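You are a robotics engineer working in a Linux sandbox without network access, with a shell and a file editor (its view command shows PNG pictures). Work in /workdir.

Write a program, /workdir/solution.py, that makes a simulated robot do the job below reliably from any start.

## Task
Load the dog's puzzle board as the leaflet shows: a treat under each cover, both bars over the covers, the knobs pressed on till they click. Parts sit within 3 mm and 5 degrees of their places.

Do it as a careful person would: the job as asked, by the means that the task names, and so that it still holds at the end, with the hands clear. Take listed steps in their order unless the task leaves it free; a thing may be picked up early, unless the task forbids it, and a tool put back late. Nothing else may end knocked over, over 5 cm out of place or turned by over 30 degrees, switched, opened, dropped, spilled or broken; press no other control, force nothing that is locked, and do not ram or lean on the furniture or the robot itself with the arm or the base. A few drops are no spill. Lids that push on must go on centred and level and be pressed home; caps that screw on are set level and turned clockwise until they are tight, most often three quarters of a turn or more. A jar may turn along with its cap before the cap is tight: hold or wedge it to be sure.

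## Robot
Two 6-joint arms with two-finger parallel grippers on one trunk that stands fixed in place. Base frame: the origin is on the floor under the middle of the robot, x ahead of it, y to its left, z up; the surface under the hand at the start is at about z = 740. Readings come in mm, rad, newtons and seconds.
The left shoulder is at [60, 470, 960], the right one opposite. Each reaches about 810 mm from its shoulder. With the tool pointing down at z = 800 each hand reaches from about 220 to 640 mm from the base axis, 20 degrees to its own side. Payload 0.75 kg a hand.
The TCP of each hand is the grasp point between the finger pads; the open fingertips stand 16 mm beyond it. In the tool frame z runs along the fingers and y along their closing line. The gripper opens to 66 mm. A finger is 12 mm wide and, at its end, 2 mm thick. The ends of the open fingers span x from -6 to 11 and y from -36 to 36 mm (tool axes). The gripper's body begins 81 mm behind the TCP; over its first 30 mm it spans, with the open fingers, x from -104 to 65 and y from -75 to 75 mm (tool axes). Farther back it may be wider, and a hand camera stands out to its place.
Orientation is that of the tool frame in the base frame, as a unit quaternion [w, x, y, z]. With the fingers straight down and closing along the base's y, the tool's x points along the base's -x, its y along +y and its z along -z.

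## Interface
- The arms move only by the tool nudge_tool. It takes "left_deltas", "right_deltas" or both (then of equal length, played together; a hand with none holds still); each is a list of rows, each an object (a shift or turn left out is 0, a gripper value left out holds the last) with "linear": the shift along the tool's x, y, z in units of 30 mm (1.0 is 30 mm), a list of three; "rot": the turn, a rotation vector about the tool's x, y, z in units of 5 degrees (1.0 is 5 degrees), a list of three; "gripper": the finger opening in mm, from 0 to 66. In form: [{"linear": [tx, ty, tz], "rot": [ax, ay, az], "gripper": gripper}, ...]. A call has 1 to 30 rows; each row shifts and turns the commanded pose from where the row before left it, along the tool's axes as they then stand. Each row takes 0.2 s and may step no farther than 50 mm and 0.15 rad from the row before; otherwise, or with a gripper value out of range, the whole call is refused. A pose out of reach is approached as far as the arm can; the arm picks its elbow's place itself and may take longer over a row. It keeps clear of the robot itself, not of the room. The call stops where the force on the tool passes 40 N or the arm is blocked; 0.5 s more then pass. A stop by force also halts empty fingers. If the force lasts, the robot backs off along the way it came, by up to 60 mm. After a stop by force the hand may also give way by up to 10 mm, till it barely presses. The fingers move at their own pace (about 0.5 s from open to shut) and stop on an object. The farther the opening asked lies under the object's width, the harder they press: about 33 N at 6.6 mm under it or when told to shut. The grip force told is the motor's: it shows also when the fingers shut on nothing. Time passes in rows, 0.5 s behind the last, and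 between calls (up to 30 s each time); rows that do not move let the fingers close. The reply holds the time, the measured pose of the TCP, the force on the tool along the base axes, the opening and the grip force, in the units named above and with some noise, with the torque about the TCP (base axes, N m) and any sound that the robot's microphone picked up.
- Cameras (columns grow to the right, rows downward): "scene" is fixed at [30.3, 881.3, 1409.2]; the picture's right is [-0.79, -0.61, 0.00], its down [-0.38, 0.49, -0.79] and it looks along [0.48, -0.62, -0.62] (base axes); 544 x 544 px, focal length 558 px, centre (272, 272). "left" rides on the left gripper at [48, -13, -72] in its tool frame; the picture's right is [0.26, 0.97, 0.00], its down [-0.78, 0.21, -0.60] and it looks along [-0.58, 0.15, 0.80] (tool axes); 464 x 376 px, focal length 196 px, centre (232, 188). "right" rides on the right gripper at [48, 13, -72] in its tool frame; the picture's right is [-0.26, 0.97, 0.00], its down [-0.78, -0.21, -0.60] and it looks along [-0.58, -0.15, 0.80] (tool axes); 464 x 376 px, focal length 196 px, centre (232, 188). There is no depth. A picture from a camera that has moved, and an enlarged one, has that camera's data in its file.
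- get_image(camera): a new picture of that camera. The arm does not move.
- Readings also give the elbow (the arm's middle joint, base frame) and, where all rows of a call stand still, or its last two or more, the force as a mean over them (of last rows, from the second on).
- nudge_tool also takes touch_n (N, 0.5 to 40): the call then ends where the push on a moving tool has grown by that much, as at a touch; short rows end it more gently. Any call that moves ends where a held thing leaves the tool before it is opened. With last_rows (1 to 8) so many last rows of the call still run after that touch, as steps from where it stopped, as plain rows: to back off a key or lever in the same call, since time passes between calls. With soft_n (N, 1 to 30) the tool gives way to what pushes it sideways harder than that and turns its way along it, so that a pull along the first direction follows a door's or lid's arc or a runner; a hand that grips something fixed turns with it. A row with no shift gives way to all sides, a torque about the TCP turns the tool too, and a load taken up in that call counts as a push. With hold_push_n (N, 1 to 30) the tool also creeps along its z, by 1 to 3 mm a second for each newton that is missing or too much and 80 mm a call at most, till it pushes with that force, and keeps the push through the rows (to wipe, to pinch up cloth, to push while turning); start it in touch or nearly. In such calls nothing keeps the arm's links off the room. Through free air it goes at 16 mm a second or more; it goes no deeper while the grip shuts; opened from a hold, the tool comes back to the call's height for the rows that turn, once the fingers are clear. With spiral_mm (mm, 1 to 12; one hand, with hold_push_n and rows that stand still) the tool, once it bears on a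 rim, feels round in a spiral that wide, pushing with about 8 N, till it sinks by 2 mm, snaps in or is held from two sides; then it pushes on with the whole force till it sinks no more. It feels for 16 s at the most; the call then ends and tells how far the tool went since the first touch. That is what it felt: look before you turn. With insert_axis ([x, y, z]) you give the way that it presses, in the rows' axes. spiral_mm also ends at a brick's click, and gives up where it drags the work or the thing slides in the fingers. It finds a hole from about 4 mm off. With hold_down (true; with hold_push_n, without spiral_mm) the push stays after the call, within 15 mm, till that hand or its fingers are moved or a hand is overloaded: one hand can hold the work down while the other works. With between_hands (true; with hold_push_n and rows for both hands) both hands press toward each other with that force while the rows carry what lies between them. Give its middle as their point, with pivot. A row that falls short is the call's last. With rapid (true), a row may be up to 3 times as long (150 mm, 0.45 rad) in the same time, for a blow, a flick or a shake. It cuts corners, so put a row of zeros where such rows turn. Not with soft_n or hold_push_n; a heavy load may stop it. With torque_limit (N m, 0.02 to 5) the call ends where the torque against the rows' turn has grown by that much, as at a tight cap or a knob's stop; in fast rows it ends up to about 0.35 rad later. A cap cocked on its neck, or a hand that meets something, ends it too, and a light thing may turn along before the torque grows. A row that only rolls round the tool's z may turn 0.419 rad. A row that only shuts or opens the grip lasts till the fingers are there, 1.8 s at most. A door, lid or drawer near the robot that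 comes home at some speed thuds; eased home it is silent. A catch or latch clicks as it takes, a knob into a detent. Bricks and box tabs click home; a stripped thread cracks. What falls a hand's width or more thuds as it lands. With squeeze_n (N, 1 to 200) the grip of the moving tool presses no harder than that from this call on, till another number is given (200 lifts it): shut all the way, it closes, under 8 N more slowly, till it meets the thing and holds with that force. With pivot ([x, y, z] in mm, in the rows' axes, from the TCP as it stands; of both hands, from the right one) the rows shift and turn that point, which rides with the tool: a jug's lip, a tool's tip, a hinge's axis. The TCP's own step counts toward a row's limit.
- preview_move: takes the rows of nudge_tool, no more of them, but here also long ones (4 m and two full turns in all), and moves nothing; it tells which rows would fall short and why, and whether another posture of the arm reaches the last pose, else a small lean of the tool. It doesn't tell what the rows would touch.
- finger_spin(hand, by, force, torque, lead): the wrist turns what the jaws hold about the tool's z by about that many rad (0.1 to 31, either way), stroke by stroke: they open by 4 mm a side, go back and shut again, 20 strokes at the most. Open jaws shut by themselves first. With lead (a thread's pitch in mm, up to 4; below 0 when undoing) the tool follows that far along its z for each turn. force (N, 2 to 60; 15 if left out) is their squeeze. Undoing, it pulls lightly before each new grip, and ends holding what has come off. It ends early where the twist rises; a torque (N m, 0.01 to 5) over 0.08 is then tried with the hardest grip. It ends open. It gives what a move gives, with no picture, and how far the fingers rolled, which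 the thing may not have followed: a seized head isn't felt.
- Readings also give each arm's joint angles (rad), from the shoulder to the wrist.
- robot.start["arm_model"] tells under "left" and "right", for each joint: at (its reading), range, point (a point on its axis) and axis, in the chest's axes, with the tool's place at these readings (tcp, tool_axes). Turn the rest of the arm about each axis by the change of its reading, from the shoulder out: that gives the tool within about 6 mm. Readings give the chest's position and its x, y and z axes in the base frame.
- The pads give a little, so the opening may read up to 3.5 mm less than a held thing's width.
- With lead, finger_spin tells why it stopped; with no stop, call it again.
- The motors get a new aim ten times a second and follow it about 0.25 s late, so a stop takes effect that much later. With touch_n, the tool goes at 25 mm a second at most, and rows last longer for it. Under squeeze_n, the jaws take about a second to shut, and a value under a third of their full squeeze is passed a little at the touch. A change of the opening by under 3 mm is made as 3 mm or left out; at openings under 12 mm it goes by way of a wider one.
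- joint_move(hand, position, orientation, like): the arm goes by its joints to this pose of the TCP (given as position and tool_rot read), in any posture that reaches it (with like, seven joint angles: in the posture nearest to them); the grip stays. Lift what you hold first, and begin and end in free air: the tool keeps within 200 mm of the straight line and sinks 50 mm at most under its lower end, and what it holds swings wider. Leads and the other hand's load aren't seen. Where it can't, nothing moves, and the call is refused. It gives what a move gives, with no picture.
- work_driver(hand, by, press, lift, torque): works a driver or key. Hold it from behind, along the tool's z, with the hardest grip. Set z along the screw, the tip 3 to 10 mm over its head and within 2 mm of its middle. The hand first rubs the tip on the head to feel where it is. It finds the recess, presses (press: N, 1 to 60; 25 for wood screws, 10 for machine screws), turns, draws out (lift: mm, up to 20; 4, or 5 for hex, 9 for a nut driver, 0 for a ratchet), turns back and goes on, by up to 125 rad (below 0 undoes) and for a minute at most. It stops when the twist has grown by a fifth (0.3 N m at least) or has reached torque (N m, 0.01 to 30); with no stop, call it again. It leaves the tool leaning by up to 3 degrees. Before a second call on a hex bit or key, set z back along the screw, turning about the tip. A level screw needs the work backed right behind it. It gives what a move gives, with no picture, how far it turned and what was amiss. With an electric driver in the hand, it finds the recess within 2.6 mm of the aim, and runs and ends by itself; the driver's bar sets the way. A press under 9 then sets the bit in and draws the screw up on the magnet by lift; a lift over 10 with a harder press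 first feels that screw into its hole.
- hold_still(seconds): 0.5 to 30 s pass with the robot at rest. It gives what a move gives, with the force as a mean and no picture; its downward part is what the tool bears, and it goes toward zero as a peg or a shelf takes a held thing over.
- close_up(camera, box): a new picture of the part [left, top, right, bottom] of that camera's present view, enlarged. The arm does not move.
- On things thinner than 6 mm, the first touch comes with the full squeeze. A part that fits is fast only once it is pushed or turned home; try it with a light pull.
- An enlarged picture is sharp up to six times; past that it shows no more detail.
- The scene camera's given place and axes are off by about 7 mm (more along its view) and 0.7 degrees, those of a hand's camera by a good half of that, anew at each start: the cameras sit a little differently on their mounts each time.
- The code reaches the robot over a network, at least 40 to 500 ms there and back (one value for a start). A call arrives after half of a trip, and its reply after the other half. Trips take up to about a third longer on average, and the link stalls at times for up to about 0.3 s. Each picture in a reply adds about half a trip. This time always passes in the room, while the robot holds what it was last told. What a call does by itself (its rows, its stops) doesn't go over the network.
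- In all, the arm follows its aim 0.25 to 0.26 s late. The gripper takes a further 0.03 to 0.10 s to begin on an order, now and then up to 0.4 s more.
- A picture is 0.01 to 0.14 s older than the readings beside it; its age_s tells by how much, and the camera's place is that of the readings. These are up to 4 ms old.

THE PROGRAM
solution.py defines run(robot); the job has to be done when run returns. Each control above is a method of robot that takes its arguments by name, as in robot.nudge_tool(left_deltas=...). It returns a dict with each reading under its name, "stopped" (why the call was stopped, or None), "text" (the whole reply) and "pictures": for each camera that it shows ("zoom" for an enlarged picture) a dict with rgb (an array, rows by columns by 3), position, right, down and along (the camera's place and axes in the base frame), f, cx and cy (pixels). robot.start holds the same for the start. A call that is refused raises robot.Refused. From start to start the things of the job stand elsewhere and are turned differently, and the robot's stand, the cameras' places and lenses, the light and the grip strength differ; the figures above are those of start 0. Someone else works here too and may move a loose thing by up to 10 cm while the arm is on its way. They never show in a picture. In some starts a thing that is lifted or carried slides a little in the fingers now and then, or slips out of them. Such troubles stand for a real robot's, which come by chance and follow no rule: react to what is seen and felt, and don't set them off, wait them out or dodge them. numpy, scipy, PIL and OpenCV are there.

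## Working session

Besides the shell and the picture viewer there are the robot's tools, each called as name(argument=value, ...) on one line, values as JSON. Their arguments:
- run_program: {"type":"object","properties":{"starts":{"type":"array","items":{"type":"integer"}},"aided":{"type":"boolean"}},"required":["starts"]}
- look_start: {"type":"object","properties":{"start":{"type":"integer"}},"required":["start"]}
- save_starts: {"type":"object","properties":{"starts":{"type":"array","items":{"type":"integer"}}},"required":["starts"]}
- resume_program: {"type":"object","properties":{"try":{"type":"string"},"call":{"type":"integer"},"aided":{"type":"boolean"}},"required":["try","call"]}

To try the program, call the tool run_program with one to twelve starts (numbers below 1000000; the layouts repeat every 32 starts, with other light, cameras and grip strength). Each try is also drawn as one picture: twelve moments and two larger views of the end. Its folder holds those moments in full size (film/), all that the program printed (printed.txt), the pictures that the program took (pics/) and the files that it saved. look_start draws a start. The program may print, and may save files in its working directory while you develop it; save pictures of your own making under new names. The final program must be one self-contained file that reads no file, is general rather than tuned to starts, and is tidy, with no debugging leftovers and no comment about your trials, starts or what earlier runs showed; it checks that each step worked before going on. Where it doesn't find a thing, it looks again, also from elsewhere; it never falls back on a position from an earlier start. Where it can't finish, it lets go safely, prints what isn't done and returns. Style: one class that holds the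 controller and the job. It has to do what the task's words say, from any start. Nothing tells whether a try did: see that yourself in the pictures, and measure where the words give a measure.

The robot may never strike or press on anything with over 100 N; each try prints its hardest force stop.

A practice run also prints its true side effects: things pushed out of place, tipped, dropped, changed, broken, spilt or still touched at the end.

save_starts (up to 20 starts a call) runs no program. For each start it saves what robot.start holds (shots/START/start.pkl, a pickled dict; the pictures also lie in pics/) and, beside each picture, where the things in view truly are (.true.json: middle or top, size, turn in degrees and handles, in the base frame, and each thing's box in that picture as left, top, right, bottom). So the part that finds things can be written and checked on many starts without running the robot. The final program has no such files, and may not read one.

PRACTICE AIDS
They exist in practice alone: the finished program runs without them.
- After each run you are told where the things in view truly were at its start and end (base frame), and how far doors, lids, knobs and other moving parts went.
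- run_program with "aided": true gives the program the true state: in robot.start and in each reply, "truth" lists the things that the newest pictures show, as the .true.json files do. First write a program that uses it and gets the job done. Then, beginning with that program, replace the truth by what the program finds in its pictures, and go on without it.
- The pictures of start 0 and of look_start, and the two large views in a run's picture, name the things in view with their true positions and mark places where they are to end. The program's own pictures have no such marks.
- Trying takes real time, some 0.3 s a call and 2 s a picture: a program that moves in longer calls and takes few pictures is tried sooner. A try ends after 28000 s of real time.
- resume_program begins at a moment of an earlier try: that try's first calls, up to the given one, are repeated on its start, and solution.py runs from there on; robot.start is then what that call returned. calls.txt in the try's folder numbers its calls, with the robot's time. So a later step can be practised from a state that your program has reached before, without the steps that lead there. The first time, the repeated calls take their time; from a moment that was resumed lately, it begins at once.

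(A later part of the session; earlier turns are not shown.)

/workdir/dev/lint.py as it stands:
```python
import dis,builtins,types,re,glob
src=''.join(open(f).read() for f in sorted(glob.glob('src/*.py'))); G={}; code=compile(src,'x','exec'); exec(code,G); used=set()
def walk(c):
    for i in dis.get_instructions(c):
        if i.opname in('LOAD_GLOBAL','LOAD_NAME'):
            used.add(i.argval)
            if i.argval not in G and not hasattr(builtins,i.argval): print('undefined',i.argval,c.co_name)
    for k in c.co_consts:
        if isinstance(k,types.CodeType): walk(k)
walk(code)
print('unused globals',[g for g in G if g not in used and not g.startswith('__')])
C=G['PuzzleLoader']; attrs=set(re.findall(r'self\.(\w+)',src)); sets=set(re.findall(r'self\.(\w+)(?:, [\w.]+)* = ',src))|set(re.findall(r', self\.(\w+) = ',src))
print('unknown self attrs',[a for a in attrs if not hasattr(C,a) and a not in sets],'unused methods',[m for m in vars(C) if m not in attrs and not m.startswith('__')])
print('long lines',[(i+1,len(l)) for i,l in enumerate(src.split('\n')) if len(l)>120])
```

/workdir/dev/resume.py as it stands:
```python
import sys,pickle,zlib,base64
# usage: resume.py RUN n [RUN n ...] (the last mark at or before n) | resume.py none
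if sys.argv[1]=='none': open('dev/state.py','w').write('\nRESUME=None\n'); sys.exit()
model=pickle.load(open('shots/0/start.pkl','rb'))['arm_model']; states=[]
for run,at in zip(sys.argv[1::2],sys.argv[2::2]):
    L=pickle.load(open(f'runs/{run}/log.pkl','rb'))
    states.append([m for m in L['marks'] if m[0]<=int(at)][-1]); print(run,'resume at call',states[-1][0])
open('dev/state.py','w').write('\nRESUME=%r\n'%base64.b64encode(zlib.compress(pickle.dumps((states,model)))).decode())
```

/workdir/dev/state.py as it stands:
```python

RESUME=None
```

```bash
cd /workdir && cat src/d_plan.py
```

```text
    # Planning

    def relief(self, without=None):
        """How high the known things stand on each cell of the map, with a margin."""
        heights = np.float32(CELLS[..., 0] < PLATFORM_FRONT + 6) * np.float32(PLATFORM_TOP - self.table)
        things = [thing for thing in self.things(without) if not any(thing is arm.held for arm in self.arms)]
        bodies = [carry(thing.pose, body.points) for thing in things for body in thing.kind.solids]
        if without is not self.board:
            paint(heights, bodies.pop(0), BOARD_TOP + 3)
            for kind in COVERS.values():
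                recess = self.board.pose @ kind.seats[0]
                paint(heights, carry(recess, ring(kind.outline, 0, 0)), RECESS_FLOOR + 2)
        for points in sorted(bodies, key=lambda points: points[:, 2].max()):
            paint(heights, points, points[:, 2].max() - self.table + 4)
        return cv2.dilate(heights, np.ones((3, 3)))

    def room(self, without=None):
        """How far each cell is from the nearest one that is not known to be free table."""
        free = self.bare.copy()
        if without:
            paint(free, carry(without.pose, ring(without.kind.outline, 20, 0)), 1)
        free = cv2.morphologyEx(free, cv2.MORPH_CLOSE, np.ones((4, 4)))
        free[self.relief(without) > 0] = 0
        return CELL * cv2.distanceTransform(np.pad(free, 1), cv2.DIST_L2, 5)[1:-1, 1:-1]

    def clear(self, heights, points):
        return (points[:, 2] - self.table > heights[cell_of(points)]).all()

    def strain(self, arm, poses, spare=0.):
        """How awkward it is to come down to each of these tool poses; infinite out of reach."""
        q = self.joints(arm, poses)
        reached = within_range(q, spare) & within_range(self.joints(arm, raised(poses, 80)), -.07)
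        cost = (((1.15 - q[..., 2]).clip(0) / .4) ** 2 + ((.7 - q[..., 4]).clip(0) / .3) ** 2
                + ((q[..., 1] - 1.1).clip(0) / .05) ** 2 + (q[..., 3] / 1.2) ** 2 + (q[..., 5] / 2.4) ** 4)
        return np.where(reached, cost, np.inf)

    @staticmethod
    def fingertips_at(height, yaw, lean):
        """The tool pose whose pads are over the origin and whose lowest tip is at that height."""
        return (shift(0, 0, height + 6.5 * np.cos(lean) + 5.5 * abs(np.sin(lean)))
                @ pointing(yaw, lean) @ shift(*-PAD))

    def vacancies(self, kind):
        taken = [part.seat for part in self.parts if part.kind is kind and part.seat is not None]
        return [seat for seat in kind.seats if all(apart(seat, other) > 20 for other in taken)]

    def fittings(self, kind):
        """Every pose on the board in which this kind of part is still wanted."""
        return np.array([seat @ turn(2, 2 * np.pi * k / kind.symmetry)
                         for seat in self.vacancies(kind) for k in range(kind.symmetry)])

    def stopovers(self, part):
        """Free places on the table, and how awkward it is to take the part to a seat from each.

        A small part may go by way of a second such place.
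        """
        kind = part.kind
        places = shift(*self.dice.uniform([220, -480], [680, 700], (5000, 2)).T, self.table)
        places = places @ turn(2, self.dice.uniform(-np.pi, np.pi, len(places)))
        edge = dotted(ring(kind.outline, 0, 0), 15)[0]
        room = self.room(part)[cell_of(edge @ places[:, :3, :3].swapaxes(1, 2) + places[:, None, :3, 3])].min(1)
        usable = np.flatnonzero(room > 20)[:500]
        places, costs = places[usable], np.full(len(usable), np.inf if kind is BAR else 40.)
        grasps = self.fingertips_at(kind.tips, *self.approaches(kind, STEEPEST - 5))
        seats = self.board.pose @ self.fittings(kind)
        for arm in self.arms:
            reach = norm((places - arm.shoulder)[:, :2, 3], axis=1)
            for grasp in grasps[::1 + len(grasps) // 60]:
                if self.choose_place(arm, part, inv(grasp), seats, 0) is not None:
                    costs = np.minimum(costs, self.strain(arm, places @ grasp) + ((reach - 420) / 50) ** 2)
        return places, costs + (45 / room[usable]) ** 2

    @staticmethod
    def approaches(kind, steepest):
        yaws, leans = np.meshgrid(np.arange(kind.sides) * 2 * np.pi / kind.sides,
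                                  np.arange(-20, steepest + 1, 5) * DEGREE)
        return yaws.ravel(), leans.ravel()

    def choose_grasp(self, part, places, extra, steepest):
        """The easiest way to grip the part so that it can be set down at one of these places."""
        kind = part.kind
        yaws, leans = self.approaches(kind, steepest)
        grasps = self.fingertips_at(kind.tips, yaws, leans)
        slants = (part.pose @ grasps)[:, 2, 1]
        costs = np.full((len(self.arms), len(grasps), len(places)), np.inf)
        for arm, own in zip(self.arms, costs):
            first = self.strain(arm, part.pose @ grasps) + (leans / .3) ** 2 + (slants / .2) ** 2
            first += self.dice.random(len(first)) * part.grasps
            able = np.isfinite(first)
            own[able] = first[able, None] + 2 * self.strain(arm, places @ grasps[able, None]) + extra
        heights = self.relief(part)
        gaps = [(gap, gripper_points(gap)) for gap in (kind.width + 22, kind.width + 10)]
        body = gripper_body(kind)
        for _ in range(400):
            side, k, place = np.unravel_index(costs.argmin(), costs.shape)
            if np.isinf(costs[side, k, place]):
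                break
            gap = next((gap for gap, points in gaps
                        if self.clear(heights, carry(part.pose @ grasps[k], points))), None)
            if gap is None:
                costs[:, k] = np.inf
            elif self.clear(heights, carry(raised(places[place], kind.release) @ grasps[k], body)):
                return Record(arm=self.arms[side], grasp=grasps[k], gap=gap, cost=costs[side, k, place])
            else:
                costs[:, k, place] = np.inf
        return None

    def choose_among(self, part, grasps, extra):
        """The easiest of these grasps, by which a part is only moved to a better place, or None."""
        heights, gap, tools = self.relief(part), part.kind.width + 18, part.pose @ grasps
        plans = [Record(arm=arm, grasp=grasp, gap=gap, cost=cost) for arm in self.arms
                 for grasp, tool, cost in zip(grasps, tools, self.strain(arm, tools, -.02) + extra)
                 if np.isfinite(cost) and self.clear(heights, carry(tool, gripper_points(gap)))]
        return min(plans, key=lambda plan: plan.cost + self.dice.random() * part.grasps, default=None)

    def choose_stretch(self, part):
        """A way to grip a cover or a knob at the very end of an arm's reach, higher up than usual."""
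        place, facing = flat(part.pose)
        yaw = np.angle(min(place - self.shoulders, key=abs) / facing)
        lifts, leans = (grid.ravel() for grid in np.meshgrid([3, 6, 9], np.arange(40, 66) * DEGREE))
        return self.choose_among(part, self.fingertips_at(part.kind.tips + lifts, yaw, leans), lifts / 2)

    def choose_pinch(self, part):
        """A way to grip a part that has fallen over, by the faces at its upper edge."""
        kind = part.kind
        ways, middle = turn(2, np.arange(0, 360, 10) * DEGREE), kind.solids[0].points[:, 2].max() / 2
        reaches = (kind.outline[:, 2:] / (kind.outline[:, :2] @ ways[:, :2, 0].T).clip(1e-3)).min(0)
        grasps = ways @ shift(reaches - 8, 0, middle) @ turn(1, -np.pi / 2)
        grasps = np.vstack([grasps @ turn(2, roll) @ shift(*-PAD) for roll in (-np.pi / 2, np.pi / 2)])
        return self.choose_among(part, grasps, 9 * (1 + (part.pose @ grasps)[:, 2, 2]))

    def choose_detour(self, part):
        """A way to grip a part that cannot be taken straight to its seat, or None."""
        if part.kind.falls and tilt(part.pose) > 70 * DEGREE:
            return self.choose_pinch(part)
        plan = self.choose_grasp(part, *self.stopovers(part), 55)
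        return plan if plan or part.kind is BAR or part.kind is TREAT else self.choose_stretch(part)

    def choose_place(self, arm, part, hold, places, extra):
        """The index of the easiest of these places for a part held like that, or None."""
        goals = raised(places, part.kind.release) @ inv(hold)
        costs = 2 * self.strain(arm, goals) + extra
        if np.isinf(costs).all():
            return None
        heights, body = self.relief(part), gripper_body(part.kind)
        return next((k for k in np.argsort(costs)[:np.isfinite(costs).sum()]
                     if self.clear(heights, carry(goals[k], body))), None)

    def remoteness(self, thing, middles, facings, room):
        """How far the board's seats lie beyond easy reach, or how hard it is to get at a bar's middle."""
        def beyond(reach, bar_middles):
            rays = (bar_middles - self.shoulders[:, None]) / facings
            leaning = 105 * abs(rays.real / rays)  # the fingers can only lean along a bar
            return (abs(rays) - leaning - reach).clip(0)

        if thing is self.board:
            seats = np.multiply.outer(np.array(WELLS + POSTS) @ [1, 1j], facings) + middles
            return (norm((abs(np.subtract.outer(seats, self.shoulders)) - 590).clip(0), axis=(0, -1)) / 2
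                    + sum(beyond(560, middles + facings * flat(seat)[0]).sum(0) for seat in BAR.seats))
        beside = room[cell_of(middles + np.outer([25j, -25j], facings))].min(0)
        return beyond(470, middles).min(0) + 2 * (40 - beside).clip(0)

    def choose_path(self, thing, start, way, tips):
        """An arm and its easiest poses for leading the shut fingertips along a straight way, or None."""
        heights, points, leans = self.relief(thing), gripper_points(0), np.arange(0, 51, 2.5) * DEGREE
        spots = start + np.outer(np.linspace(0, 1, 2 + int(norm(way) / 40)), way)
        for arm in sorted(self.arms, key=lambda arm: norm(start - arm.shoulder[:3, 3])):
            yaws = np.arctan2(*(spots - arm.shoulder[:3, 3]).T[1::-1])
            tools = shift(*spots.T)[:, None] @ self.fingertips_at(tips, yaws[:, None], leans)
            efforts = self.strain(arm, tools) + (leans / .3) ** 2
            tools = tools[np.arange(len(spots)), efforts.argmin(1)]
            if np.isfinite(efforts.min(1)).all() and all(self.clear(heights, carry(tool, points)) for tool in tools):
                return Record(arm=arm, path=inv(thing.pose) @ tools)
        return None

    def choose_drag(self, thing):
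        """The pull by one of its holes that, with up to two more to follow, leaves the thing nearest."""
        kind, room = thing.kind, self.room(thing)
        lying = np.atleast_1d(*flat(thing.pose))
        now = self.remoteness(thing, *lying, room)
        first = pulls = slides(kind, *lying, room, self.shoulders)
        roots, spent = np.arange(len(first.way)), abs(first.way) / 40
        costs = totals = spent + self.remoteness(thing, first.middle, first.facing, room)
        for _ in range(2):
            best = np.argsort(totals)
            cells = np.round([pulls.middle.real / 30, pulls.middle.imag / 30, np.angle(pulls.facing) / .17])
            best = best[np.sort(np.unique(cells[:, best], axis=1, return_index=True)[1])[:150]]
            pulls = slides(kind, pulls.middle[best], pulls.facing[best], room, self.shoulders)
            roots, spent = roots[best[pulls.origin]], spent[best[pulls.origin]] + 12 + abs(pulls.way) / 40
            totals = spent + self.remoteness(thing, pulls.middle, pulls.facing, room)
            np.minimum.at(costs, roots, totals)
        for k in np.argsort(costs)[:min((costs < now - 18).sum(), 200)]:
            hole, way, end = (np.array([z[k].real, z[k].imag, 0]) for z in (first.hole, first.way, first.middle))
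            pull = self.choose_path(thing, carry(thing.pose, hole), way + kind.pull.slack * unit(way), kind.pull.tips)
            if pull:
                pull.end = shift(*end + self.table * UP) @ turn(2, np.angle(first.facing[k]))
                pull.outward = unit(way) @ unit((thing.pose - pull.arm.shoulder)[:3, 3] * [1, 1, 0])
                return pull
        return None
```

```bash
cd /workdir && cat src/e_job.py; cat build.sh final.sh
```

```text
    # Handling

    def approach(self, arm, thing, grasp, gap, above):
        """Comes down to a thing in two stages, measuring it at each, and ends at the grasp."""
        prior = standing(10, 2.5 if thing.kind is TREAT else 1.3, 1, 10)
        if self.perched(thing):
            prior = reframed(standing(10, 4, 5, 10), shift(*-thing.pose[:3, 3]) @ thing.pose)
        up = way_out(thing.pose @ grasp)
        self.travel(arm, raised(raised(thing.pose @ grasp, above, up), 45))
        self.grip(arm, gap)
        for low in (False, True):
            if low:
                self.glide(arm, [raised(thing.pose @ grasp, above, up)], 12)
            view, before = self.look(arm), thing.pose
            self.note_bare(view)
            if thing is self.board:
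                self.refit_board(view)
            elif not self.refit([view], thing, prior):
                self.forget(thing)
                raise RuntimeError(f'the {thing.name} is not where it was')
            if apart(before, thing.pose) > 12:
                raise RuntimeError(f'the {thing.name} has moved')
        goal = thing.pose @ grasp
        self.settle(arm, raised(goal, above - 3, up), within=3)
        self.descend(arm, goal, PAD, up=up)
        if (self.tool(arm) - goal)[:3, 3] @ up > 5:
            self.rise(arm, 40, up)
            raise RuntimeError(f'the fingers were held up at the {thing.name}')

    def perched(self, thing):
        return thing.pose[2, 3] > self.table + 12 or tilt(thing.pose) > 5 * DEGREE

    @staticmethod
    def holds(arm, kind):
        return kind.width - 6 < arm.gap < kind.width + 3

    def drag(self, thing):
        """Draws a thing nearer with the shut fingertips in a hole; tells whether there was a way."""
        pull = self.choose_drag(thing)
        if pull is None:
            return False
        arm = pull.arm
        self.approach(arm, thing, pull.path[0], 0, thing.kind.face - thing.kind.pull.tips + 14)
        sinking = thing.kind.pull.give * (1 + pull.outward)  # under load, the soft arm sinks as it pushes away
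        path, thing.pose = raised(thing.pose @ pull.path, sinking - 5), pull.end
        self.forget(thing)
        self.glide(arm, path, 5)
        self.relax(arm)
        self.rise(arm, 70)
        return True

    def fetch(self, parts):
        """Picks up the handiest of these parts, for its seat or else for a nearer place."""
        plans = [(self.choose_grasp(part, self.board.pose @ self.fittings(part.kind), 0, STEEPEST), part)
                 for part in parts]
        if not any(plan for plan, _ in plans):
            plans = [(self.choose_detour(part), part) for part in parts]
        plans = [(plan, part) for plan, part in plans if plan]
        if plans:
            self.pick(*min(plans, key=lambda pair: pair[0].cost))
        elif not (parts[0].kind is BAR and (any(map(self.drag, parts)) or self.move_over())):
            self.forget(parts[0])
            raise RuntimeError(f'there is no way to grip the {parts[0].name}')

    def move_over(self):
        """Shifts a fitted bar to the other seat if just one arm reaches that; tells whether it did."""
        seats, grasps = self.fittings(BAR), self.fingertips_at(BAR.tips, *self.approaches(BAR, STEEPEST))
        places = self.board.pose @ seats
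        if any(self.strain(arm, places[0] @ grasps).min() > 1 for arm in self.arms):
            for bar in (part for part in self.parts if part.kind is BAR and part.done):
                if plan := self.choose_grasp(bar, places, 0, STEEPEST):
                    bar.seat, bar.done = None, False
                    self.pick(plan, bar)
                    self.fit(plan.arm, seats[0])
                    return True
        return False

    def pick(self, plan, part):
        part.grasps, part.misses = part.grasps + 1, 0
        arm, kind = plan.arm, part.kind
        self.approach(arm, part, plan.grasp, plan.gap, kind.height - kind.tips + 10)
        self.settle(arm, part.pose @ plan.grasp, within=1.5 if kind is TREAT else 3)
        self.grip(arm, 0, kind.squeeze)
        if not self.holds(arm, kind):
            self.grip(arm, plan.gap)
            self.forget(part)
            self.rise(arm, 40, way_out(self.tool(arm)))
            raise RuntimeError(f'the {part.name} was not gripped')
        pads = plan.grasp @ shift(*PAD)
        off = to_twist(inv(self.tool(arm) @ shift(*PAD)) @ part.pose @ pads)
        arm.held = part
        arm.hold = shift(*PAD) @ from_twist(off * [1, 0, 1, 0, 1, 0]) @ inv(pads)
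        self.rise(arm, 50)
        self.gauge(arm, self.look(arm), trusted=True)

    def gauge(self, arm, view, trusted=False):
        """Measures how the part lies in the fingers.

        Over the board a glossy part's sides mirror the wood, so only a clear slide counts there.
        Too little of a treat shows to tell a slide.
        """
        kind, screens, tool = arm.held.kind, self.screens(arm.held), self.tool(arm)
        pose, pinch = tool @ arm.hold, shift(*-PAD) @ arm.hold
        firm = track([view], kind, pose, reframed(belief(kind.firmness, (1, 1.5, 4)), pinch), FINE, screens)
        slid = track([view], kind, pose, reframed(belief((8, .5, 8), (1, 20, 5)), pinch), COARSE, screens)
        if kind is not TREAT and slid.score > max(.7, firm.score + (.2 if slid.score > .93 else .35)):
            arm.hold = inv(tool) @ slid.pose
        elif (trusted or kind is BAR) and firm.score > .7:
            arm.hold = inv(tool) @ firm.pose

    def deliver(self, arm):
        """Fits what the arm holds, or sets it down where it can be gripped better."""
        part = arm.held
        if part.clicked:
            return self.let_go(arm)
        part.seat = None
        seats = self.fittings(part.kind)
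        k = self.choose_place(arm, part, arm.hold, self.board.pose @ seats, 0)
        if k is None or part.misses > 2 or tilt(arm.hold) < np.pi - (STEEPEST + 6) * DEGREE:
            return self.set_down(arm)
        part.misses += 1
        self.fit(arm, seats[k])

    def set_down(self, arm):
        part = arm.held
        places, costs = self.stopovers(part)
        if tilt(arm.hold) < 110 * DEGREE:  # pinched, it is put down on its far edge and drops onto its underside
            places = places @ resting(part.kind, from_twist(np.r_[0, 0, 0, .6 * np.cross(UP, arm.hold[2, :3])]))
        k = self.choose_place(arm, part, arm.hold, places, costs)
        if k is None:
            raise RuntimeError(f'there is no place for the {part.name}')
        goal = places[k] @ inv(arm.hold)
        self.travel(arm, raised(goal, 15))
        self.descend(arm, raised(goal, -2), arm.hold[:3, 3])
        self.let_go(arm)
        self.forget(part)

    def let_go(self, arm):
        self.relax(arm)
        kind = self.release(arm).kind
        self.grip(arm, kind.width + kind.spare)
        self.rise(arm, 55, way_out(self.tool(arm)))

    def fit(self, arm, seat):
        """Lines the part up over its seat by sight, lowers it, feels it in and lets go."""
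        part, kind = arm.held, arm.held.kind

        def over(height):
            return raised(self.board.pose @ seat, height) @ inv(arm.hold)

        def height():
            return (self.tool(arm) @ arm.hold - self.board.pose @ seat)[2, 3]

        self.travel(arm, over(kind.entry + 40))
        view = self.look(arm)
        self.gauge(arm, view)
        self.refit_board(view)
        if kind is TREAT and self.notice_treats(view):
            return
        self.glide(arm, [over(kind.entry + 15)], 10)
        view = self.look(arm)
        self.gauge(arm, view)
        self.refit([view], self.board, ON_TABLE, .6)
        point = arm.hold[:3, 3]
        self.descend(arm, over(kind.entry + 4), point)
        self.settle(arm, over(max(height(), kind.entry + 4)), point, .6 if kind is BAR else 1.1)
        part.seat, self.pressed = seat, part if kind is KNOB else None
        self.descend(arm, over(kind.release), point, 0 if kind is TREAT else kind.entry)
        if kind is KNOB or (kind is not TREAT and height() > 2.5):
            self.push(arm, 18 if kind is KNOB else 8, spiral_mm=4)
        if kind is KNOB and not part.clicked and apart(self.tool(arm) @ arm.hold, self.board.pose @ seat) > 4:
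            self.settle(arm, over(height()), point, 1.5)  # the arm has given way and cocked the knob on its post
            self.descend(arm, over(1), point)
        if height() > kind.release + 6.5 and not part.clicked:
            self.rise(arm, kind.entry + 20)
            raise RuntimeError(f'the {part.name} did not go in')
        if kind is TREAT:
            self.settle(arm, over(min(height(), kind.release + 2)), point, 1.1)
        self.let_go(arm)

    def hover(self, kind, pose, gap):
        """Brings the fingertips just over the top of a part on the board; gives the arm, its goal and their point."""
        yaws, leans = self.approaches(kind, STEEPEST)
        tips = np.c_[PAD[0] + 5.5 * (leans / .2).clip(-1, 1), 0 * leans, FINGER[0][0] + 0 * leans]
        touches = raised(pose, kind.height) @ pointing(yaws, leans) @ shift(*-tips.T)
        costs = np.array([self.strain(arm, self.board.pose @ touches) + (leans / .15) ** 2 for arm in self.arms])
        side, k = np.unravel_index(costs.argmin(), costs.shape)
        arm = self.arms[side]
        self.travel(arm, raised(self.board.pose @ touches[k], 35))
        self.grip(arm, gap)
        self.refit_board(self.look(arm))
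        goal = self.board.pose @ touches[k]
        self.descend(arm, raised(goal, 7), tips[k])
        self.settle(arm, raised(goal, 7), tips[k], 1.1)
        return arm, goal, tips[k]

    def press(self, knob):
        """Presses a knob home with the shut fingertips."""
        self.pressed = knob
        arm, goal, tip = self.hover(KNOB, knob.seat, 0)
        self.descend(arm, raised(goal, 2), tip)
        self.push(arm, 30, .4)
        self.rise(arm, 40)

    def centre(self, treat, off):
        """Slides a treat to the middle of its well, with the fingertips resting on it and the wrist alone."""
        lying = treat.seat @ from_twist(off)
        way = (treat.seat - lying)[:3, 3] * [1, 1, 0]
        arm, goal, tip = self.hover(TREAT, lying, 6)
        self.trim(arm, raised(goal, -4), tip)
        for _ in range(2):
            if arm.force[2] < 3.5:
                self.trim(arm, raised(self.tool(arm), -2), tip)
        start, end = self.tool(arm), carry(self.tool(arm), tip) + self.board.pose[:3, :3] @ way
        for _ in range(6):
            now = self.tool(arm)
            error = np.r_[(end - carry(now, tip))[:2], -off[5] - to_twist(now @ inv(start))[5]]
            if norm(error / [.6, .6, DEGREE]) < 1:
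                break
            move = np.linalg.solve(jacobian(arm.q + arm.offsets, tip)[[0, 1, 5], 3:], .7 * error)
            self.trim(arm, self.tool(arm, arm.q + np.r_[0, 0, 0, move]), tip)
        self.rise(arm, 30)

    def book_covers(self):
        self.board.kind = board_kind([part.kind for part in self.parts if part.seat is not None])

    def inspect(self, part):
        """Counts the part as done if views from two sides show it sitting in its seat."""
        kind, seat, views = part.kind, part.seat, []
        self.book_covers()
        for view in self.circle(carry(self.board.pose @ seat, 10 * UP), 230 if kind is BAR else 150, (-.8, .8)):
            before = self.board.pose
            self.refit_board(view)
            for earlier in views:
                earlier.pose = self.board.pose @ inv(before) @ earlier.pose
            views.append(view)
        part.seat, part.pose = None, self.board.pose @ seat
        self.book_covers()
        prior = standing(5, .7, .5, 15) if kind is TREAT else standing(5, 4, 6, 8)
        seen = views and self.refit(views, part, prior, looks=kind.seated)
        off = to_twist(inv(self.board.pose @ seat) @ part.pose)
        faults = np.array([norm(off[:2]), off[2], norm(off[3:5]) / DEGREE, abs(off[5]) / DEGREE])
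        right = part.clicked or (seen and (faults < kind.limits).all())
        if not (right or (seen and kind is TREAT)):
            if not seen:
                self.forget(part)
            raise RuntimeError(f'the {part.name} does not sit right')
        part.seat, part.misses = seat, part.misses + 1
        self.book_covers()
        if kind is KNOB and not part.clicked:
            self.press(part)
        elif not right and part.misses < 8:
            self.centre(part, off)
        else:
            part.done = True
            if not right:
                print(f'A treat lies {faults[0]:.1f} mm and {faults[3]:.0f} degrees off in its well.')

    # The job

    def draw_board(self):
        """Draws the board nearer by a pull; tells when it is as near as it gets."""
        if self.board.lost:
            return self.regain_board()
        return not self.drag(self.board)

    def advance(self, stage):
        """Does the next thing for the parts of this stage; tells when they are all done."""
        for arm in self.arms:
            if arm.held and not self.holds(arm, arm.held.kind):
                self.forget(self.release(arm))
        due = [part for part in stage if not part.done]
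        if not due:
            return True
        found = [part for part in due if part.pose is not None]
        if self.board.lost:
            return self.regain_board()
        for arm in self.arms:
            if arm.held:
                return self.deliver(arm)
        for part in due:
            if part.seat is not None:
                return self.inspect(part)
        for part in due + self.parts:
            if part.pose is None and (part.looks < 2 or not found):
                return self.search(part)
        return self.fetch([part for part in found if self.perched(part)] or found)

    def retire(self):
        """Puts down whatever is held and takes both hands out of the way."""
        for arm in self.arms:
            if arm.held and arm.held.clicked:
                self.let_go(arm)
            elif arm.held:
                arm.held.seat = None
                self.set_down(arm)
        for arm in self.arms:
            self.park(arm)
        return True

    @staticmethod
    def persist(turns, step, *arguments):
        """Repeats a step until it tells that its work is done; a setback only costs a turn."""
        for _ in range(turns):
            try:
                if step(*arguments):
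                    return True
            except (RuntimeError, ValueError) as setback:
                print(f'Setback: {setback}.')
        return False

    def work(self):
        if self.persist(3, self.survey):
            self.persist(14, self.draw_board)
            for stage in (self.parts[:6], self.parts[6:12], self.parts[12:14], self.parts[14:]):
                if not self.persist(6 * len(stage) + 25, self.advance, stage):
                    break
        self.persist(5, self.retire)
        left = [part.name for part in self.parts if not part.done]
        print(f'Not fitted: {", ".join(left)}.' if left else 'The puzzle board is loaded.')
#!/bin/bash
cat src/*.py dev/state.py dev/base.py dev/tail_${1:-job}.py > solution.py && python3 -c "import ast;ast.parse(open('solution.py').read())" && wc -l solution.py
#!/bin/bash
{ cat src/*.py; printf '\n\ndef run(robot):\n    PuzzleLoader(robot).work()\n'; } > solution.py && python3 -c "import solution" && wc -l solution.py
```

```bash
cd /workdir && mkdir -p old/src_046 && cp src/*.py old/src_046/ && (timeout 400 python3 tmp/m6.py 045_start28 2>&1 | tail -20); python3 dev/lint.py; python3 dev/resume.py none; ./build.sh job
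```

```text
045_start28 survey only new [] only old [('treat', array([ 675., -220.,  743.]))] leads []
045_start28 8 checked
unused globals ['PuzzleLoader']
unknown self attrs [] unused methods ['work']
long lines []
1716 solution.py
```

```bash
cd /workdir && cat tmp/m6.py; ls runs/045_start28; grep -E "SETBACK|DRAG|SLID|FOUND|FORGOT|SETDOWN|SEARCH|CENTRE" runs/045_start28/log.txt | head -50; ls shots | tr '\n' ' '
```

```text
exec(open('dev/replay.py').read())
cv2.setNumThreads(1)
run=sys.argv[1]; d,L=restore(run); P=[d.board]+d.parts; out=[]
marks=[(n,pickle.loads(S)) for n,S in L['marks']]
lines=open(f'runs/{run}/log.txt').read().split('\n')
def load(S):
    for p,t in zip(P,S['things']): vars(p).update(t)
    d.book_covers()
def compare(tag,S):
    new=[(p.name,p.pose) for p in d.parts if p.pose is not None and p.seat is None]; old=[(t['name'],t['pose']) for t in S['things'][1:] if t['pose'] is not None and t['seat'] is None]
    lone=lambda A,B:[(n,p[:3,3].round()) for n,p in A if not any(n==m and norm((p-q)[:3,3])<8 for m,q in B)]
    leads=[p.last.round() for p in d.parts if p.pose is None and p.last is not None and p.kind is BAR]
    if lone(new,old) or lone(old,new) or leads: out.append(f'{run} {tag} only new {lone(new,old)} only old {lone(old,new)} leads {leads}')
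count=0
if marks[0][0]==0:
    n0,S=next(m for m in marks if m[0]>0); V=[getview(d,n) for n in d.V if n<=n0]; load(S)
    for p in d.parts: p.pose=None
    d.take_stock(V,d.sight); compare('survey',S); count+=1
for (a,S),(b,T) in zip(marks,marks[1:]):
    if b>a and any(l.startswith(f'[{a}] SEARCH') for l in lines) and count<9:
        V=[getview(d,n) for n in d.V if a<n<=b]; load(S)
        for p,t in zip(P,T['things']):
            if t['pose'] is None: p.pose=None
        d.take_stock(V,d.hunt); compare(f'search {a}',T); count+=1
print('\n'.join(out+[f'{run} {count} checked']))
calls.txt
film
film.png
log.pkl
log.txt
pics
printed.txt
solution.py
DRAG board [490.0 -85.6 741.2] 174 338 (array([28.3, 44.2]), array([ 99.3, -43.7]), array([420.6, -49.4]), 161)
DRAG board [429.8 -54.9 741.4] 163 164 (array([ 45.1, -45.4]), array([96.9,  5.1]), array([361.2, -28.7]), 172)
DRAG board [385.0 -35.3 741.8] 169 93 (array([-47.3,  43.7]), array([ 45.5, -15.8]), array([361.1, -18.9]), 167)
DRAG board [371.5 -27.3 741.3] 167 72 None
[140] CENTRE [106.0  46.0] [-1.4 -1.5 -0.1 -0.0 -0.0  1.4]
[156] CENTRE [106.0  46.0] [ 2.1 -1.2 -0.1 -0.0  0.0 -3.9]
[291] SETBACK there is no way to grip the treat
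[291] SEARCH treat [ 674.8 -219.8  743.3] 0
[297] SEARCH treat [ 674.8 -219.8  743.3] 1
[303] SEARCH treat [ 674.8 -219.8  743.3] 2
   FOUND treat (array([ 577.4, -469.5,  743.3]), -1, 0)
[662] SETBACK there is no way to grip the knob
[662] SEARCH knob [779.2 311.5 741.2] 0
   FOUND knob (array([780.4, 311.1, 741.3]), 13, 0)
[668] SETBACK there is no way to grip the knob
[668] SEARCH knob [780.4 311.1 741.3] 0
   FOUND knob (array([779.7, 311.9, 741.2]), 3, 0)
[674] SETBACK there is no way to grip the knob
[674] SEARCH knob [779.7 311.9 741.2] 0
   FOUND knob (array([779.0, 311.2, 741.6]), 11, 0)
[692] SETDOWN knob
[692] SETBACK there is no place for the knob
[692] SETDOWN knob
[699] SEARCH knob [266.1 171.0 739.2] 0
   FOUND knob (array([266.0, 170.6, 742.5]), 3, 0)
0 1 10 11 12 13 14 15 2 3 4 5 6 7 8 9 
```

run_program(starts=[61,60,76,77])

```text
start 61: the program ran to its end; ended at 1255 s after 679 calls; force stops 0; side effects: none; picture: runs/046_start61/film.png
truly, at the start (base frame, mm): puzzle board middle [452.0, -1.0, 775.0], turned 179.0 degrees; dog treat middle [426.0, -275.0, 752.0], turned -97.0 degrees; dog treat middle [414.0, -322.0, 752.0], turned -116.0 degrees; dog treat middle [472.0, -286.0, 752.0], turned -100.0 degrees; dog treat middle [461.0, -333.0, 752.0], turned -89.0 degrees; dog treat middle [519.0, -298.0, 752.0], turned -109.0 degrees; dog treat middle [508.0, -344.0, 752.0], turned -94.0 degrees; round cover middle [616.0, 179.0, 759.0], turned 105.0 degrees; square cover middle [292.0, 182.0, 759.0], turned -117.0 degrees; triangle cover middle [398.0, 377.0, 759.0], turned -13.0 degrees; hexagon cover middle [518.0, 450.0, 759.0], turned -82.0 degrees; oval cover middle [504.0, 549.0, 759.0], turned 178.0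 degrees; pentagon cover middle [468.0, 267.0, 759.0], turned 163.0 degrees; lock bar middle [554.0, -159.0, 747.0], turned 6.0 degrees; lock bar middle [424.0, -500.0, 747.0], turned 9.0 degrees; lock knob middle [476.0, 197.0, 753.0], turned -76.0 degrees
truly, at the end (base frame, mm): puzzle board middle [369.0, 13.0, 775.0], turned -172.0 degrees; round cover middle [468.0, 74.0, 789.0], turned 96.0 degrees; square cover middle [393.0, 63.0, 789.0], turned -82.0 degrees; triangle cover middle [323.0, 56.0, 789.0], turned -52.0 degrees; hexagon cover middle [270.0, -47.0, 789.0], turned -172.0 degrees; oval cover middle [346.0, -37.0, 789.0], turned -172.0 degrees; pentagon cover middle [421.0, -29.0, 789.0], turned -172.0 degrees; lock bar middle [358.0, 59.0, 790.0], turned -172.0 degrees; lock bar middle [381.0, -32.0, 790.0], turned 8.0 degrees; lock knob middle [248.0, 43.0, 811.0], turned -119.0 degrees; lock knob middle [490.0, -16.0, 811.0], turned -105.0 degrees; treat tray middle [467.0, -310.0, 746.0], turned -104.0 degrees
The puzzle board is loaded.
cpu 102 t 1255.0 fitted 16

start 60: the program ran to its end; ended at 1398 s after 698 calls; force stops 0; side effects: none; picture: runs/046_start60/film.png
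truly, at the start (base frame, mm): puzzle board middle [484.0, -83.0, 775.0], turned 174.0 degrees; dog treat middle [479.0, -441.0, 752.0], turned -117.0 degrees; dog treat middle [584.0, -420.0, 752.0], turned -110.0 degrees; dog treat middle [571.0, -466.0, 752.0], turned -95.0 degrees; round cover middle [659.0, 338.0, 759.0], turned 72.0 degrees; square cover middle [283.0, 185.0, 759.0], turned 151.0 degrees; triangle cover middle [454.0, 219.0, 759.0], turned 27.0 degrees; hexagon cover middle [501.0, 382.0, 759.0], turned 159.0 degrees; oval cover middle [494.0, 95.0, 759.0], turned 49.0 degrees; pentagon cover middle [629.0, 109.0, 759.0], turned -88.0 degrees; lock bar middle [546.0, -234.0, 747.0], turned 1.0 degrees; lock bar middle [526.0, -298.0, 747.0], turned 180.0 degrees; lock knob middle [619.0, 234.0, 753.0], turned 94.0 degrees; lock knob middle [774.0, 314.0, 753.0], turned 75.0 degrees; treat tray middle [531.0, -431.0, 746.0], turned -105.0 degrees
truly, at the end (base frame, mm): puzzle board middle [371.0, -23.0, 775.0], turned 162.0 degrees; round cover middle [486.0, -13.0, 789.0], turned 50.0 degrees; square cover middle [414.0, 11.0, 789.0], turned 71.0 degrees; triangle cover middle [339.0, 41.0, 789.0], turned 42.0 degrees; hexagon cover middle [257.0, -32.0, 789.0], turned 101.0 degrees; oval cover middle [329.0, -57.0, 789.0], turned -18.0 degrees; pentagon cover middle [402.0, -83.0, 789.0], turned -127.0 degrees; lock bar middle [362.0, -66.0, 790.0], turned -19.0 degrees; lock bar middle [381.0, 22.0, 790.0], turned 162.0 degrees; lock knob middle [276.0, 58.0, 811.0], turned 40.0 degrees; lock knob middle [466.0, -103.0, 811.0], turned 91.0 degrees; treat tray middle [531.0, -431.0, 746.0], turned -105.0 degrees
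Setback: the right arm fell short.
The puzzle board is loaded.
cpu 117 t 1397.9 fitted 16

start 76: the program ran to its end; ended at 1441 s after 678 calls; force stops 0; side effects: none; picture: runs/046_start76/film.png
truly, at the start (base frame, mm): puzzle board middle [495.0, 70.0, 775.0], turned -100.0 degrees; dog treat middle [478.0, -299.0, 752.0], turned -112.0 degrees; dog treat middle [455.0, -340.0, 752.0], turned -131.0 degrees; dog treat middle [520.0, -322.0, 752.0], turned -115.0 degrees; dog treat middle [497.0, -364.0, 752.0], turned -104.0 degrees; dog treat middle [562.0, -346.0, 752.0], turned -124.0 degrees; dog treat middle [538.0, -387.0, 752.0], turned -109.0 degrees; round cover middle [795.0, 399.0, 759.0], turned 179.0 degrees; square cover middle [381.0, 508.0, 759.0], turned 62.0 degrees; triangle cover middle [448.0, 338.0, 759.0], turned 91.0 degrees; hexagon cover middle [534.0, 322.0, 759.0], turned -7.0 degrees; oval cover middle [579.0, 403.0, 759.0], turned -147.0 degrees; pentagon cover middle [494.0, 460.0, 759.0], turned -179.0 degrees; lock bar middle [565.0, -135.0, 747.0], turned 0.0 degrees; lock bar middle [523.0, -206.0, 747.0], turned 175.0 degrees; lock knob middle [654.0, 228.0, 753.0], turned -67.0 degrees
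truly, at the end (base frame, mm): puzzle board middle [310.0, 8.0, 775.0], turned -93.0 degrees; round cover middle [270.0, 115.0, 789.0], turned -110.0 degrees; square cover middle [265.0, 40.0, 789.0], turned -3.0 degrees; triangle cover middle [258.0, -30.0, 789.0], turned 27.0 degrees; hexagon cover middle [350.0, -101.0, 789.0], turned -93.0 degrees; oval cover middle [354.0, -24.0, 789.0], turned 87.0 degrees; pentagon cover middle [356.0, 50.0, 789.0], turned 123.0 degrees; lock bar middle [355.0, 9.0, 790.0], turned 87.0 degrees; lock bar middle [264.0, 5.0, 790.0], turned -93.0 degrees; lock knob middle [258.0, -106.0, 811.0], turned -158.0 degrees; lock knob middle [362.0, 121.0, 811.0], turned 132.0 degrees; treat tray middle [508.0, -343.0, 746.0], turned -119.0 degrees
Setback: the fingers were held up at the round cover.
Setback: the knob does not sit right.
The puzzle board is loaded.
cpu 83 t 1441.2 fitted 16

start 77: the program ran to its end; ended at 1579 s after 757 calls; force stops 0; side effects: none; picture: runs/046_start77/film.png
truly, at the start (base frame, mm): puzzle board middle [489.0, 41.0, 775.0], turned -164.0 degrees; dog treat middle [398.0, -347.0, 752.0], turned -112.0 degrees; dog treat middle [375.0, -389.0, 752.0], turned -131.0 degrees; dog treat middle [440.0, -370.0, 752.0], turned -115.0 degrees; dog treat middle [417.0, -412.0, 752.0], turned -104.0 degrees; dog treat middle [482.0, -394.0, 752.0], turned -124.0 degrees; dog treat middle [459.0, -436.0, 752.0], turned -109.0 degrees; round cover middle [777.0, 332.0, 759.0], turned 47.0 degrees; square cover middle [711.0, 496.0, 759.0], turned 10.0 degrees; triangle cover middle [484.0, 364.0, 759.0], turned -19.0 degrees; hexagon cover middle [427.0, 254.0, 759.0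], turned 35.0 degrees; oval cover middle [624.0, 342.0, 759.0], turned -63.0 degrees; pentagon cover middle [521.0, 510.0, 759.0], turned 1.0 degrees; lock bar middle [553.0, -185.0, 747.0], turned -8.0 degrees; lock bar middle [509.0, -252.0, 747.0], turned 179.0 degrees; lock knob middle [647.0, 243.0, 753.0], turned -113.0 degrees
truly, at the end (base frame, mm): puzzle board middle [352.0, 11.0, 775.0], turned -178.0 degrees; round cover middle [457.0, 60.0, 789.0], turned 175.0 degrees; triangle cover middle [309.0, 57.0, 789.0], turned -58.0 degrees; hexagon cover middle [248.0, -38.0, 789.0], turned 2.0 degrees; oval cover middle [324.0, -36.0, 789.0], turned -178.0 degrees; pentagon cover middle [402.0, -34.0, 789.0], turned -106.0 degrees; lock bar middle [359.0, -35.0, 790.0], turned 1.0 degrees; lock bar middle [345.0, 55.0, 790.0], turned -178.0 degrees; lock knob middle [469.0, -32.0, 811.0], turned -139.0 degrees; lock knob middle [234.0, 53.0, 811.0], turned -106.0 degrees; treat tray middle [429.0, -391.0, 746.0], turned -119.0 degrees
The puzzle board is loaded.
cpu 94 t 1578.6 fitted 16
```

View /workdir/runs/046_start77/film.png

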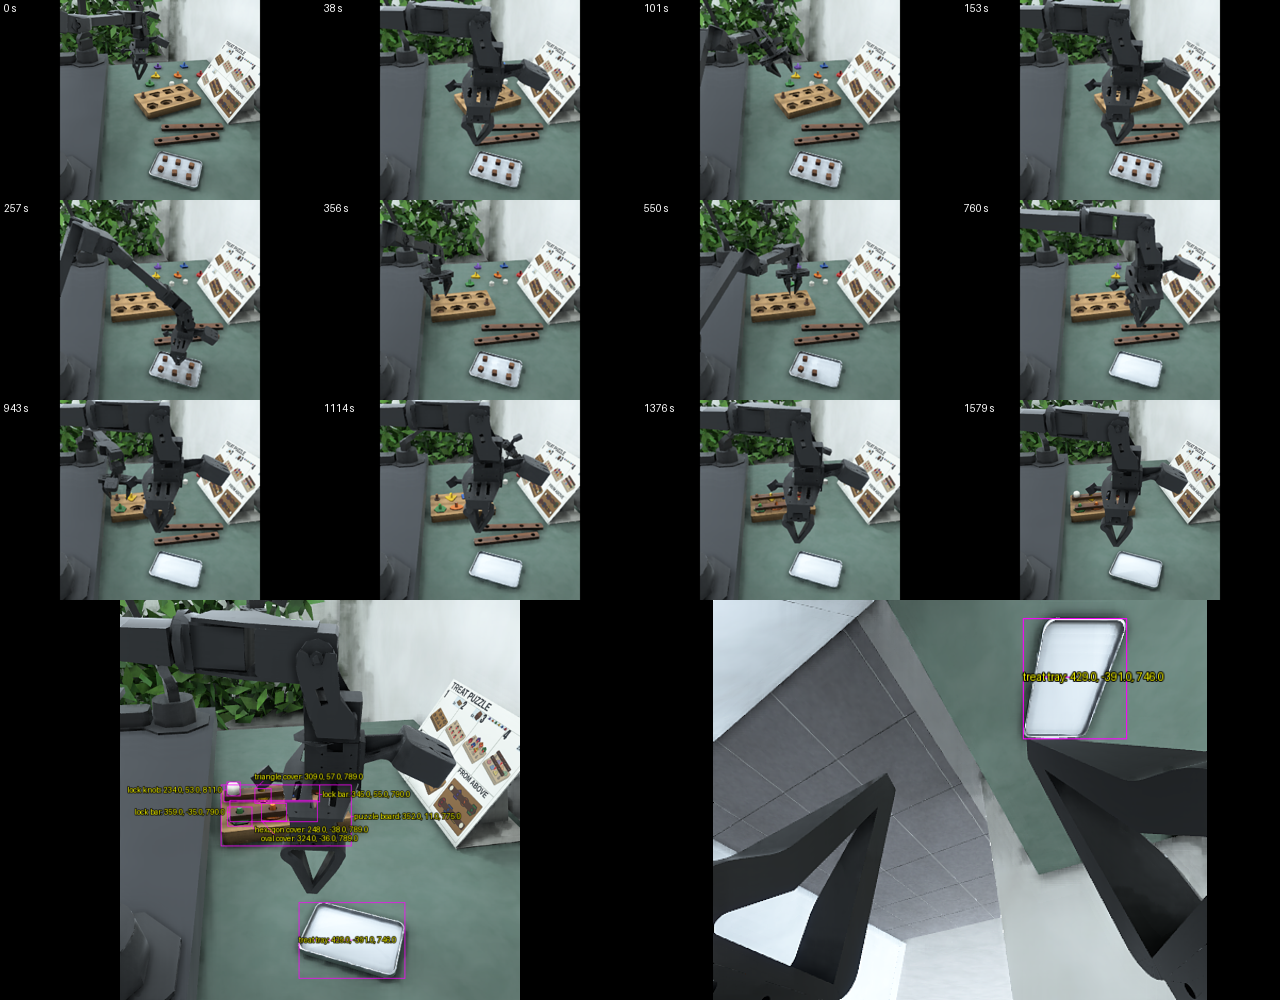

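```bash
cd /workdir; for r in runs/046_*; do echo == $r; grep -E "SETBACK|DRAG|SLID|FOUND|FORGOT|SETDOWN|SEARCH|CENTRE" $r/log.txt | cut -c1-170; done; ls dev tmp | head -120
```

```text
== runs/046_start60
DRAG board [489.4 -85.2 741.6] 174 336 (array([-46.8,  45.3]), array([135.8, -22.0]), array([386.3, -46.1]), 160)
DRAG board [396.8 -61.8 741.4] 161 137 (array([ 45.4, -48.0]), array([ 70.3, -33.7]), array([357.3, -17.8]), 164)
DRAG board [376.7 -24.5 741.2] 161 78 None
[93] SEARCH treat None 0
   FOUND treat (array([ 576.7, -469.3,  743.5]), -12, 0)
[292] CENTRE [-106.0  -46.0] [-2.4 -0.7  0.5 -0.0  0.0  0.9]
[559] SETBACK the right arm fell short
[625] SETDOWN knob
[632] SEARCH knob [237.7 172.2 739.6] 0
   FOUND knob (array([237.4, 172.3, 742.4]), 0, 0)
[652] SETDOWN knob
[658] SEARCH knob [223.4 164.3 740.5] 0
   FOUND knob (array([222.2, 164.3, 742.3]), -11, 0)
== runs/046_start61
DRAG board [453.6  -5.0 741.0] 178 175 (array([ 44.7, -44.5]), array([118.0,   4.1]), array([361.8,   4.4]), -171)
DRAG board [371.4  10.9 741.2] -173 61 None
[76] SEARCH bar [ 420.6 -503.0  741.1] 0
   FOUND bar (array([ 422.2, -503.7,  740.1]), 8, 1)
[111] CENTRE [106.0  46.0] [ 2.1  1.9  0.1 -0.0  0.0  1.5]
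[159] CENTRE [30.0 46.0] [-0.3 -0.1 -0.0  0.0  0.0 -3.8]
[277] SETDOWN treat
[283] SEARCH treat [ 225.4 -153.1  739.5] 0
   FOUND treat (array([ 226.1, -153.1,  742.2]), 85, 0)
[323] CENTRE [-106.0  -46.0] [ 2.5 -1.2  0.4 -0.0  0.0 -0.2]
[566] SETDOWN bar
[572] SEARCH bar [ 352.9 -198.6  741.1] 0
   FOUND bar (array([ 354.6, -198.6,  740.5]), 27, 1)
== runs/046_start76
DRAG board [500.3  71.4 740.1] -100 314 (array([-28.7, -43.9]), array([ -11.1, -127.7]), array([398.2, 104.9]), -93)
DRAG board [402.6 108.2 740.8] -94 209 (array([ 48.0, -44.4]), array([ 126.2, -111.6]), array([295.5,   3.3]), -92)
DRAG board [316.8   7.3 741.0] -92 51 None
[152] CENTRE [30.0 46.0] [ 2.6  0.5  0.4  0.0  0.0 -4.6]
[454] SETBACK the fingers were held up at the round cover
[468] SETDOWN round cover
[475] SEARCH round cover [491.4 430.7 738.9] 0
   FOUND round cover (array([492.3, 432.9, 739.5]), -3, 0)
[616] SETBACK the knob does not sit right
== runs/046_start77
DRAG board [493.7  36.0 741.2] -164 265 (array([104.4,  44.8]), array([171.5, -48.8]), array([351.1,   6.7]), 179)
DRAG board [357.5   7.1 740.9] -179 52 None
[107] CENTRE [106.0  46.0] [-2.3  0.3 -0.0  0.0  0.0  0.2]
[122] CENTRE [106.0  46.0] [ 3.9 -1.4  0.1 -0.0  0.0  2.8]
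[142] CENTRE [106.0  46.0] [ 1.0  0.3  0.0 -0.0  0.0 -6.5]
[158] CENTRE [106.0  46.0] [ 2.3 -0.4 -0.3  0.0  0.0 -4.9]
[204] CENTRE [30.0 46.0] [-2.2  0.3 -0.0  0.0  0.0 -0.4]
[245] CENTRE [-46.0  46.0] [-0.2 -0.1  0.1 -0.0 -0.0 -4.3]
[340] SETDOWN treat
[350] SEARCH treat [280.9 138.1 740.0] 0
   FOUND treat (array([278.8, 135.6, 742.4]), 7, 0)
[540] SETDOWN round cover
[548] SEARCH round cover [489.2 443.6 740.2] 0
   FOUND round cover (array([488.6, 444.9, 741.5]), -2, 0)
dev:
b1.py
b2.py
b3.py
b4.py
b5.py
b6.py
b7.py
b8.py
b9.py
barlib.py
base.py
calib2.py
calib3.py
calib_board.py
colstat.py
cr.py
edit.py
g1.py
g2.py
g3.py
h1.py
h2.py
h3.py
h4.py
h5.py
h6.py
h7.py
h8.py
h9.py
j1.py
j2.py
j3.py
j4.py
j5.py
k1.py
k2.py
k3.py
k4.py
kin.py
lib0.py
lib1.py
lint.py
mont.py
p1.py
p2.py
p3.py
p4.py
r1.py
r2.py
r3.py
r4.py
r5.py
replay.py
resume.py
s1.py
s2.py
show.py
state.py
t1.py
t10.py
t11.py
t12.py
t2.py
t3.py
t4.py
t5.py
t6.py
t7.py
t8.py
t9.py
tail_coax.py
tail_creep.py
tail_drop.py
tail_job.py
tail_knob.py
tail_one.py
tail_ramp.py
tail_spiral.py
tail_survey.py
tail_treats.py
tr.py
util.py
v1.py
vis.py
w1.py
w2.py
z1.py
z2.py
z3.py
z4.py
z5.py

tmp:
a.png
a.txt
b.png
b.txt
bars.pkl
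c2.py
groups.pkl
h10.py
h11.py
k1.py
k2.py
k3.py
m0.png
m1.png
m1.py
m2.png
m2.py
m3.png
m3.py
m4.py
m5.py
m6.py
o1.txt
o2.txt
pnp.pkl
r1.py
```

```bash
cd /workdir && cat > dev/lastpics.py <<'EOF'
import sys,glob,cv2,numpy as np
runs=sys.argv[2:]; n=int(sys.argv[1]); rows=[]
for r in runs:
    fs=sorted(glob.glob(f'runs/{r}/pics/*.png'),key=lambda f:int(f.split('/')[-1].split('_')[0]))[-n:]
    ims=[cv2.resize(cv2.imread(f),(464,376)) for f in fs]
    for im,f in zip(ims,fs): cv2.putText(im,r[4:]+' '+f.split('/')[-1],(5,18),0,.55,(0,255,255),2)
    rows.append(np.hstack(ims))
cv2.imwrite('tmp/a.png',np.vstack(rows))
EOF
python3 dev/lastpics.py 3 046_start77; cat runs/046_start77/printed.txt; tail -5 runs/046_start77/calls.txt | cut -c1-200; ./final.sh; cp solution.py old/final_047.py
```

```text
The puzzle board is loaded.
cpu 94 t 1578.6 fitted 16
753 1568.0 s nudge_tool
754 1568.4 s get_image
755 1572.9 s nudge_tool
756 1573.3 s get_image
757 1578.6 s nudge_tool
1589 solution.py
```

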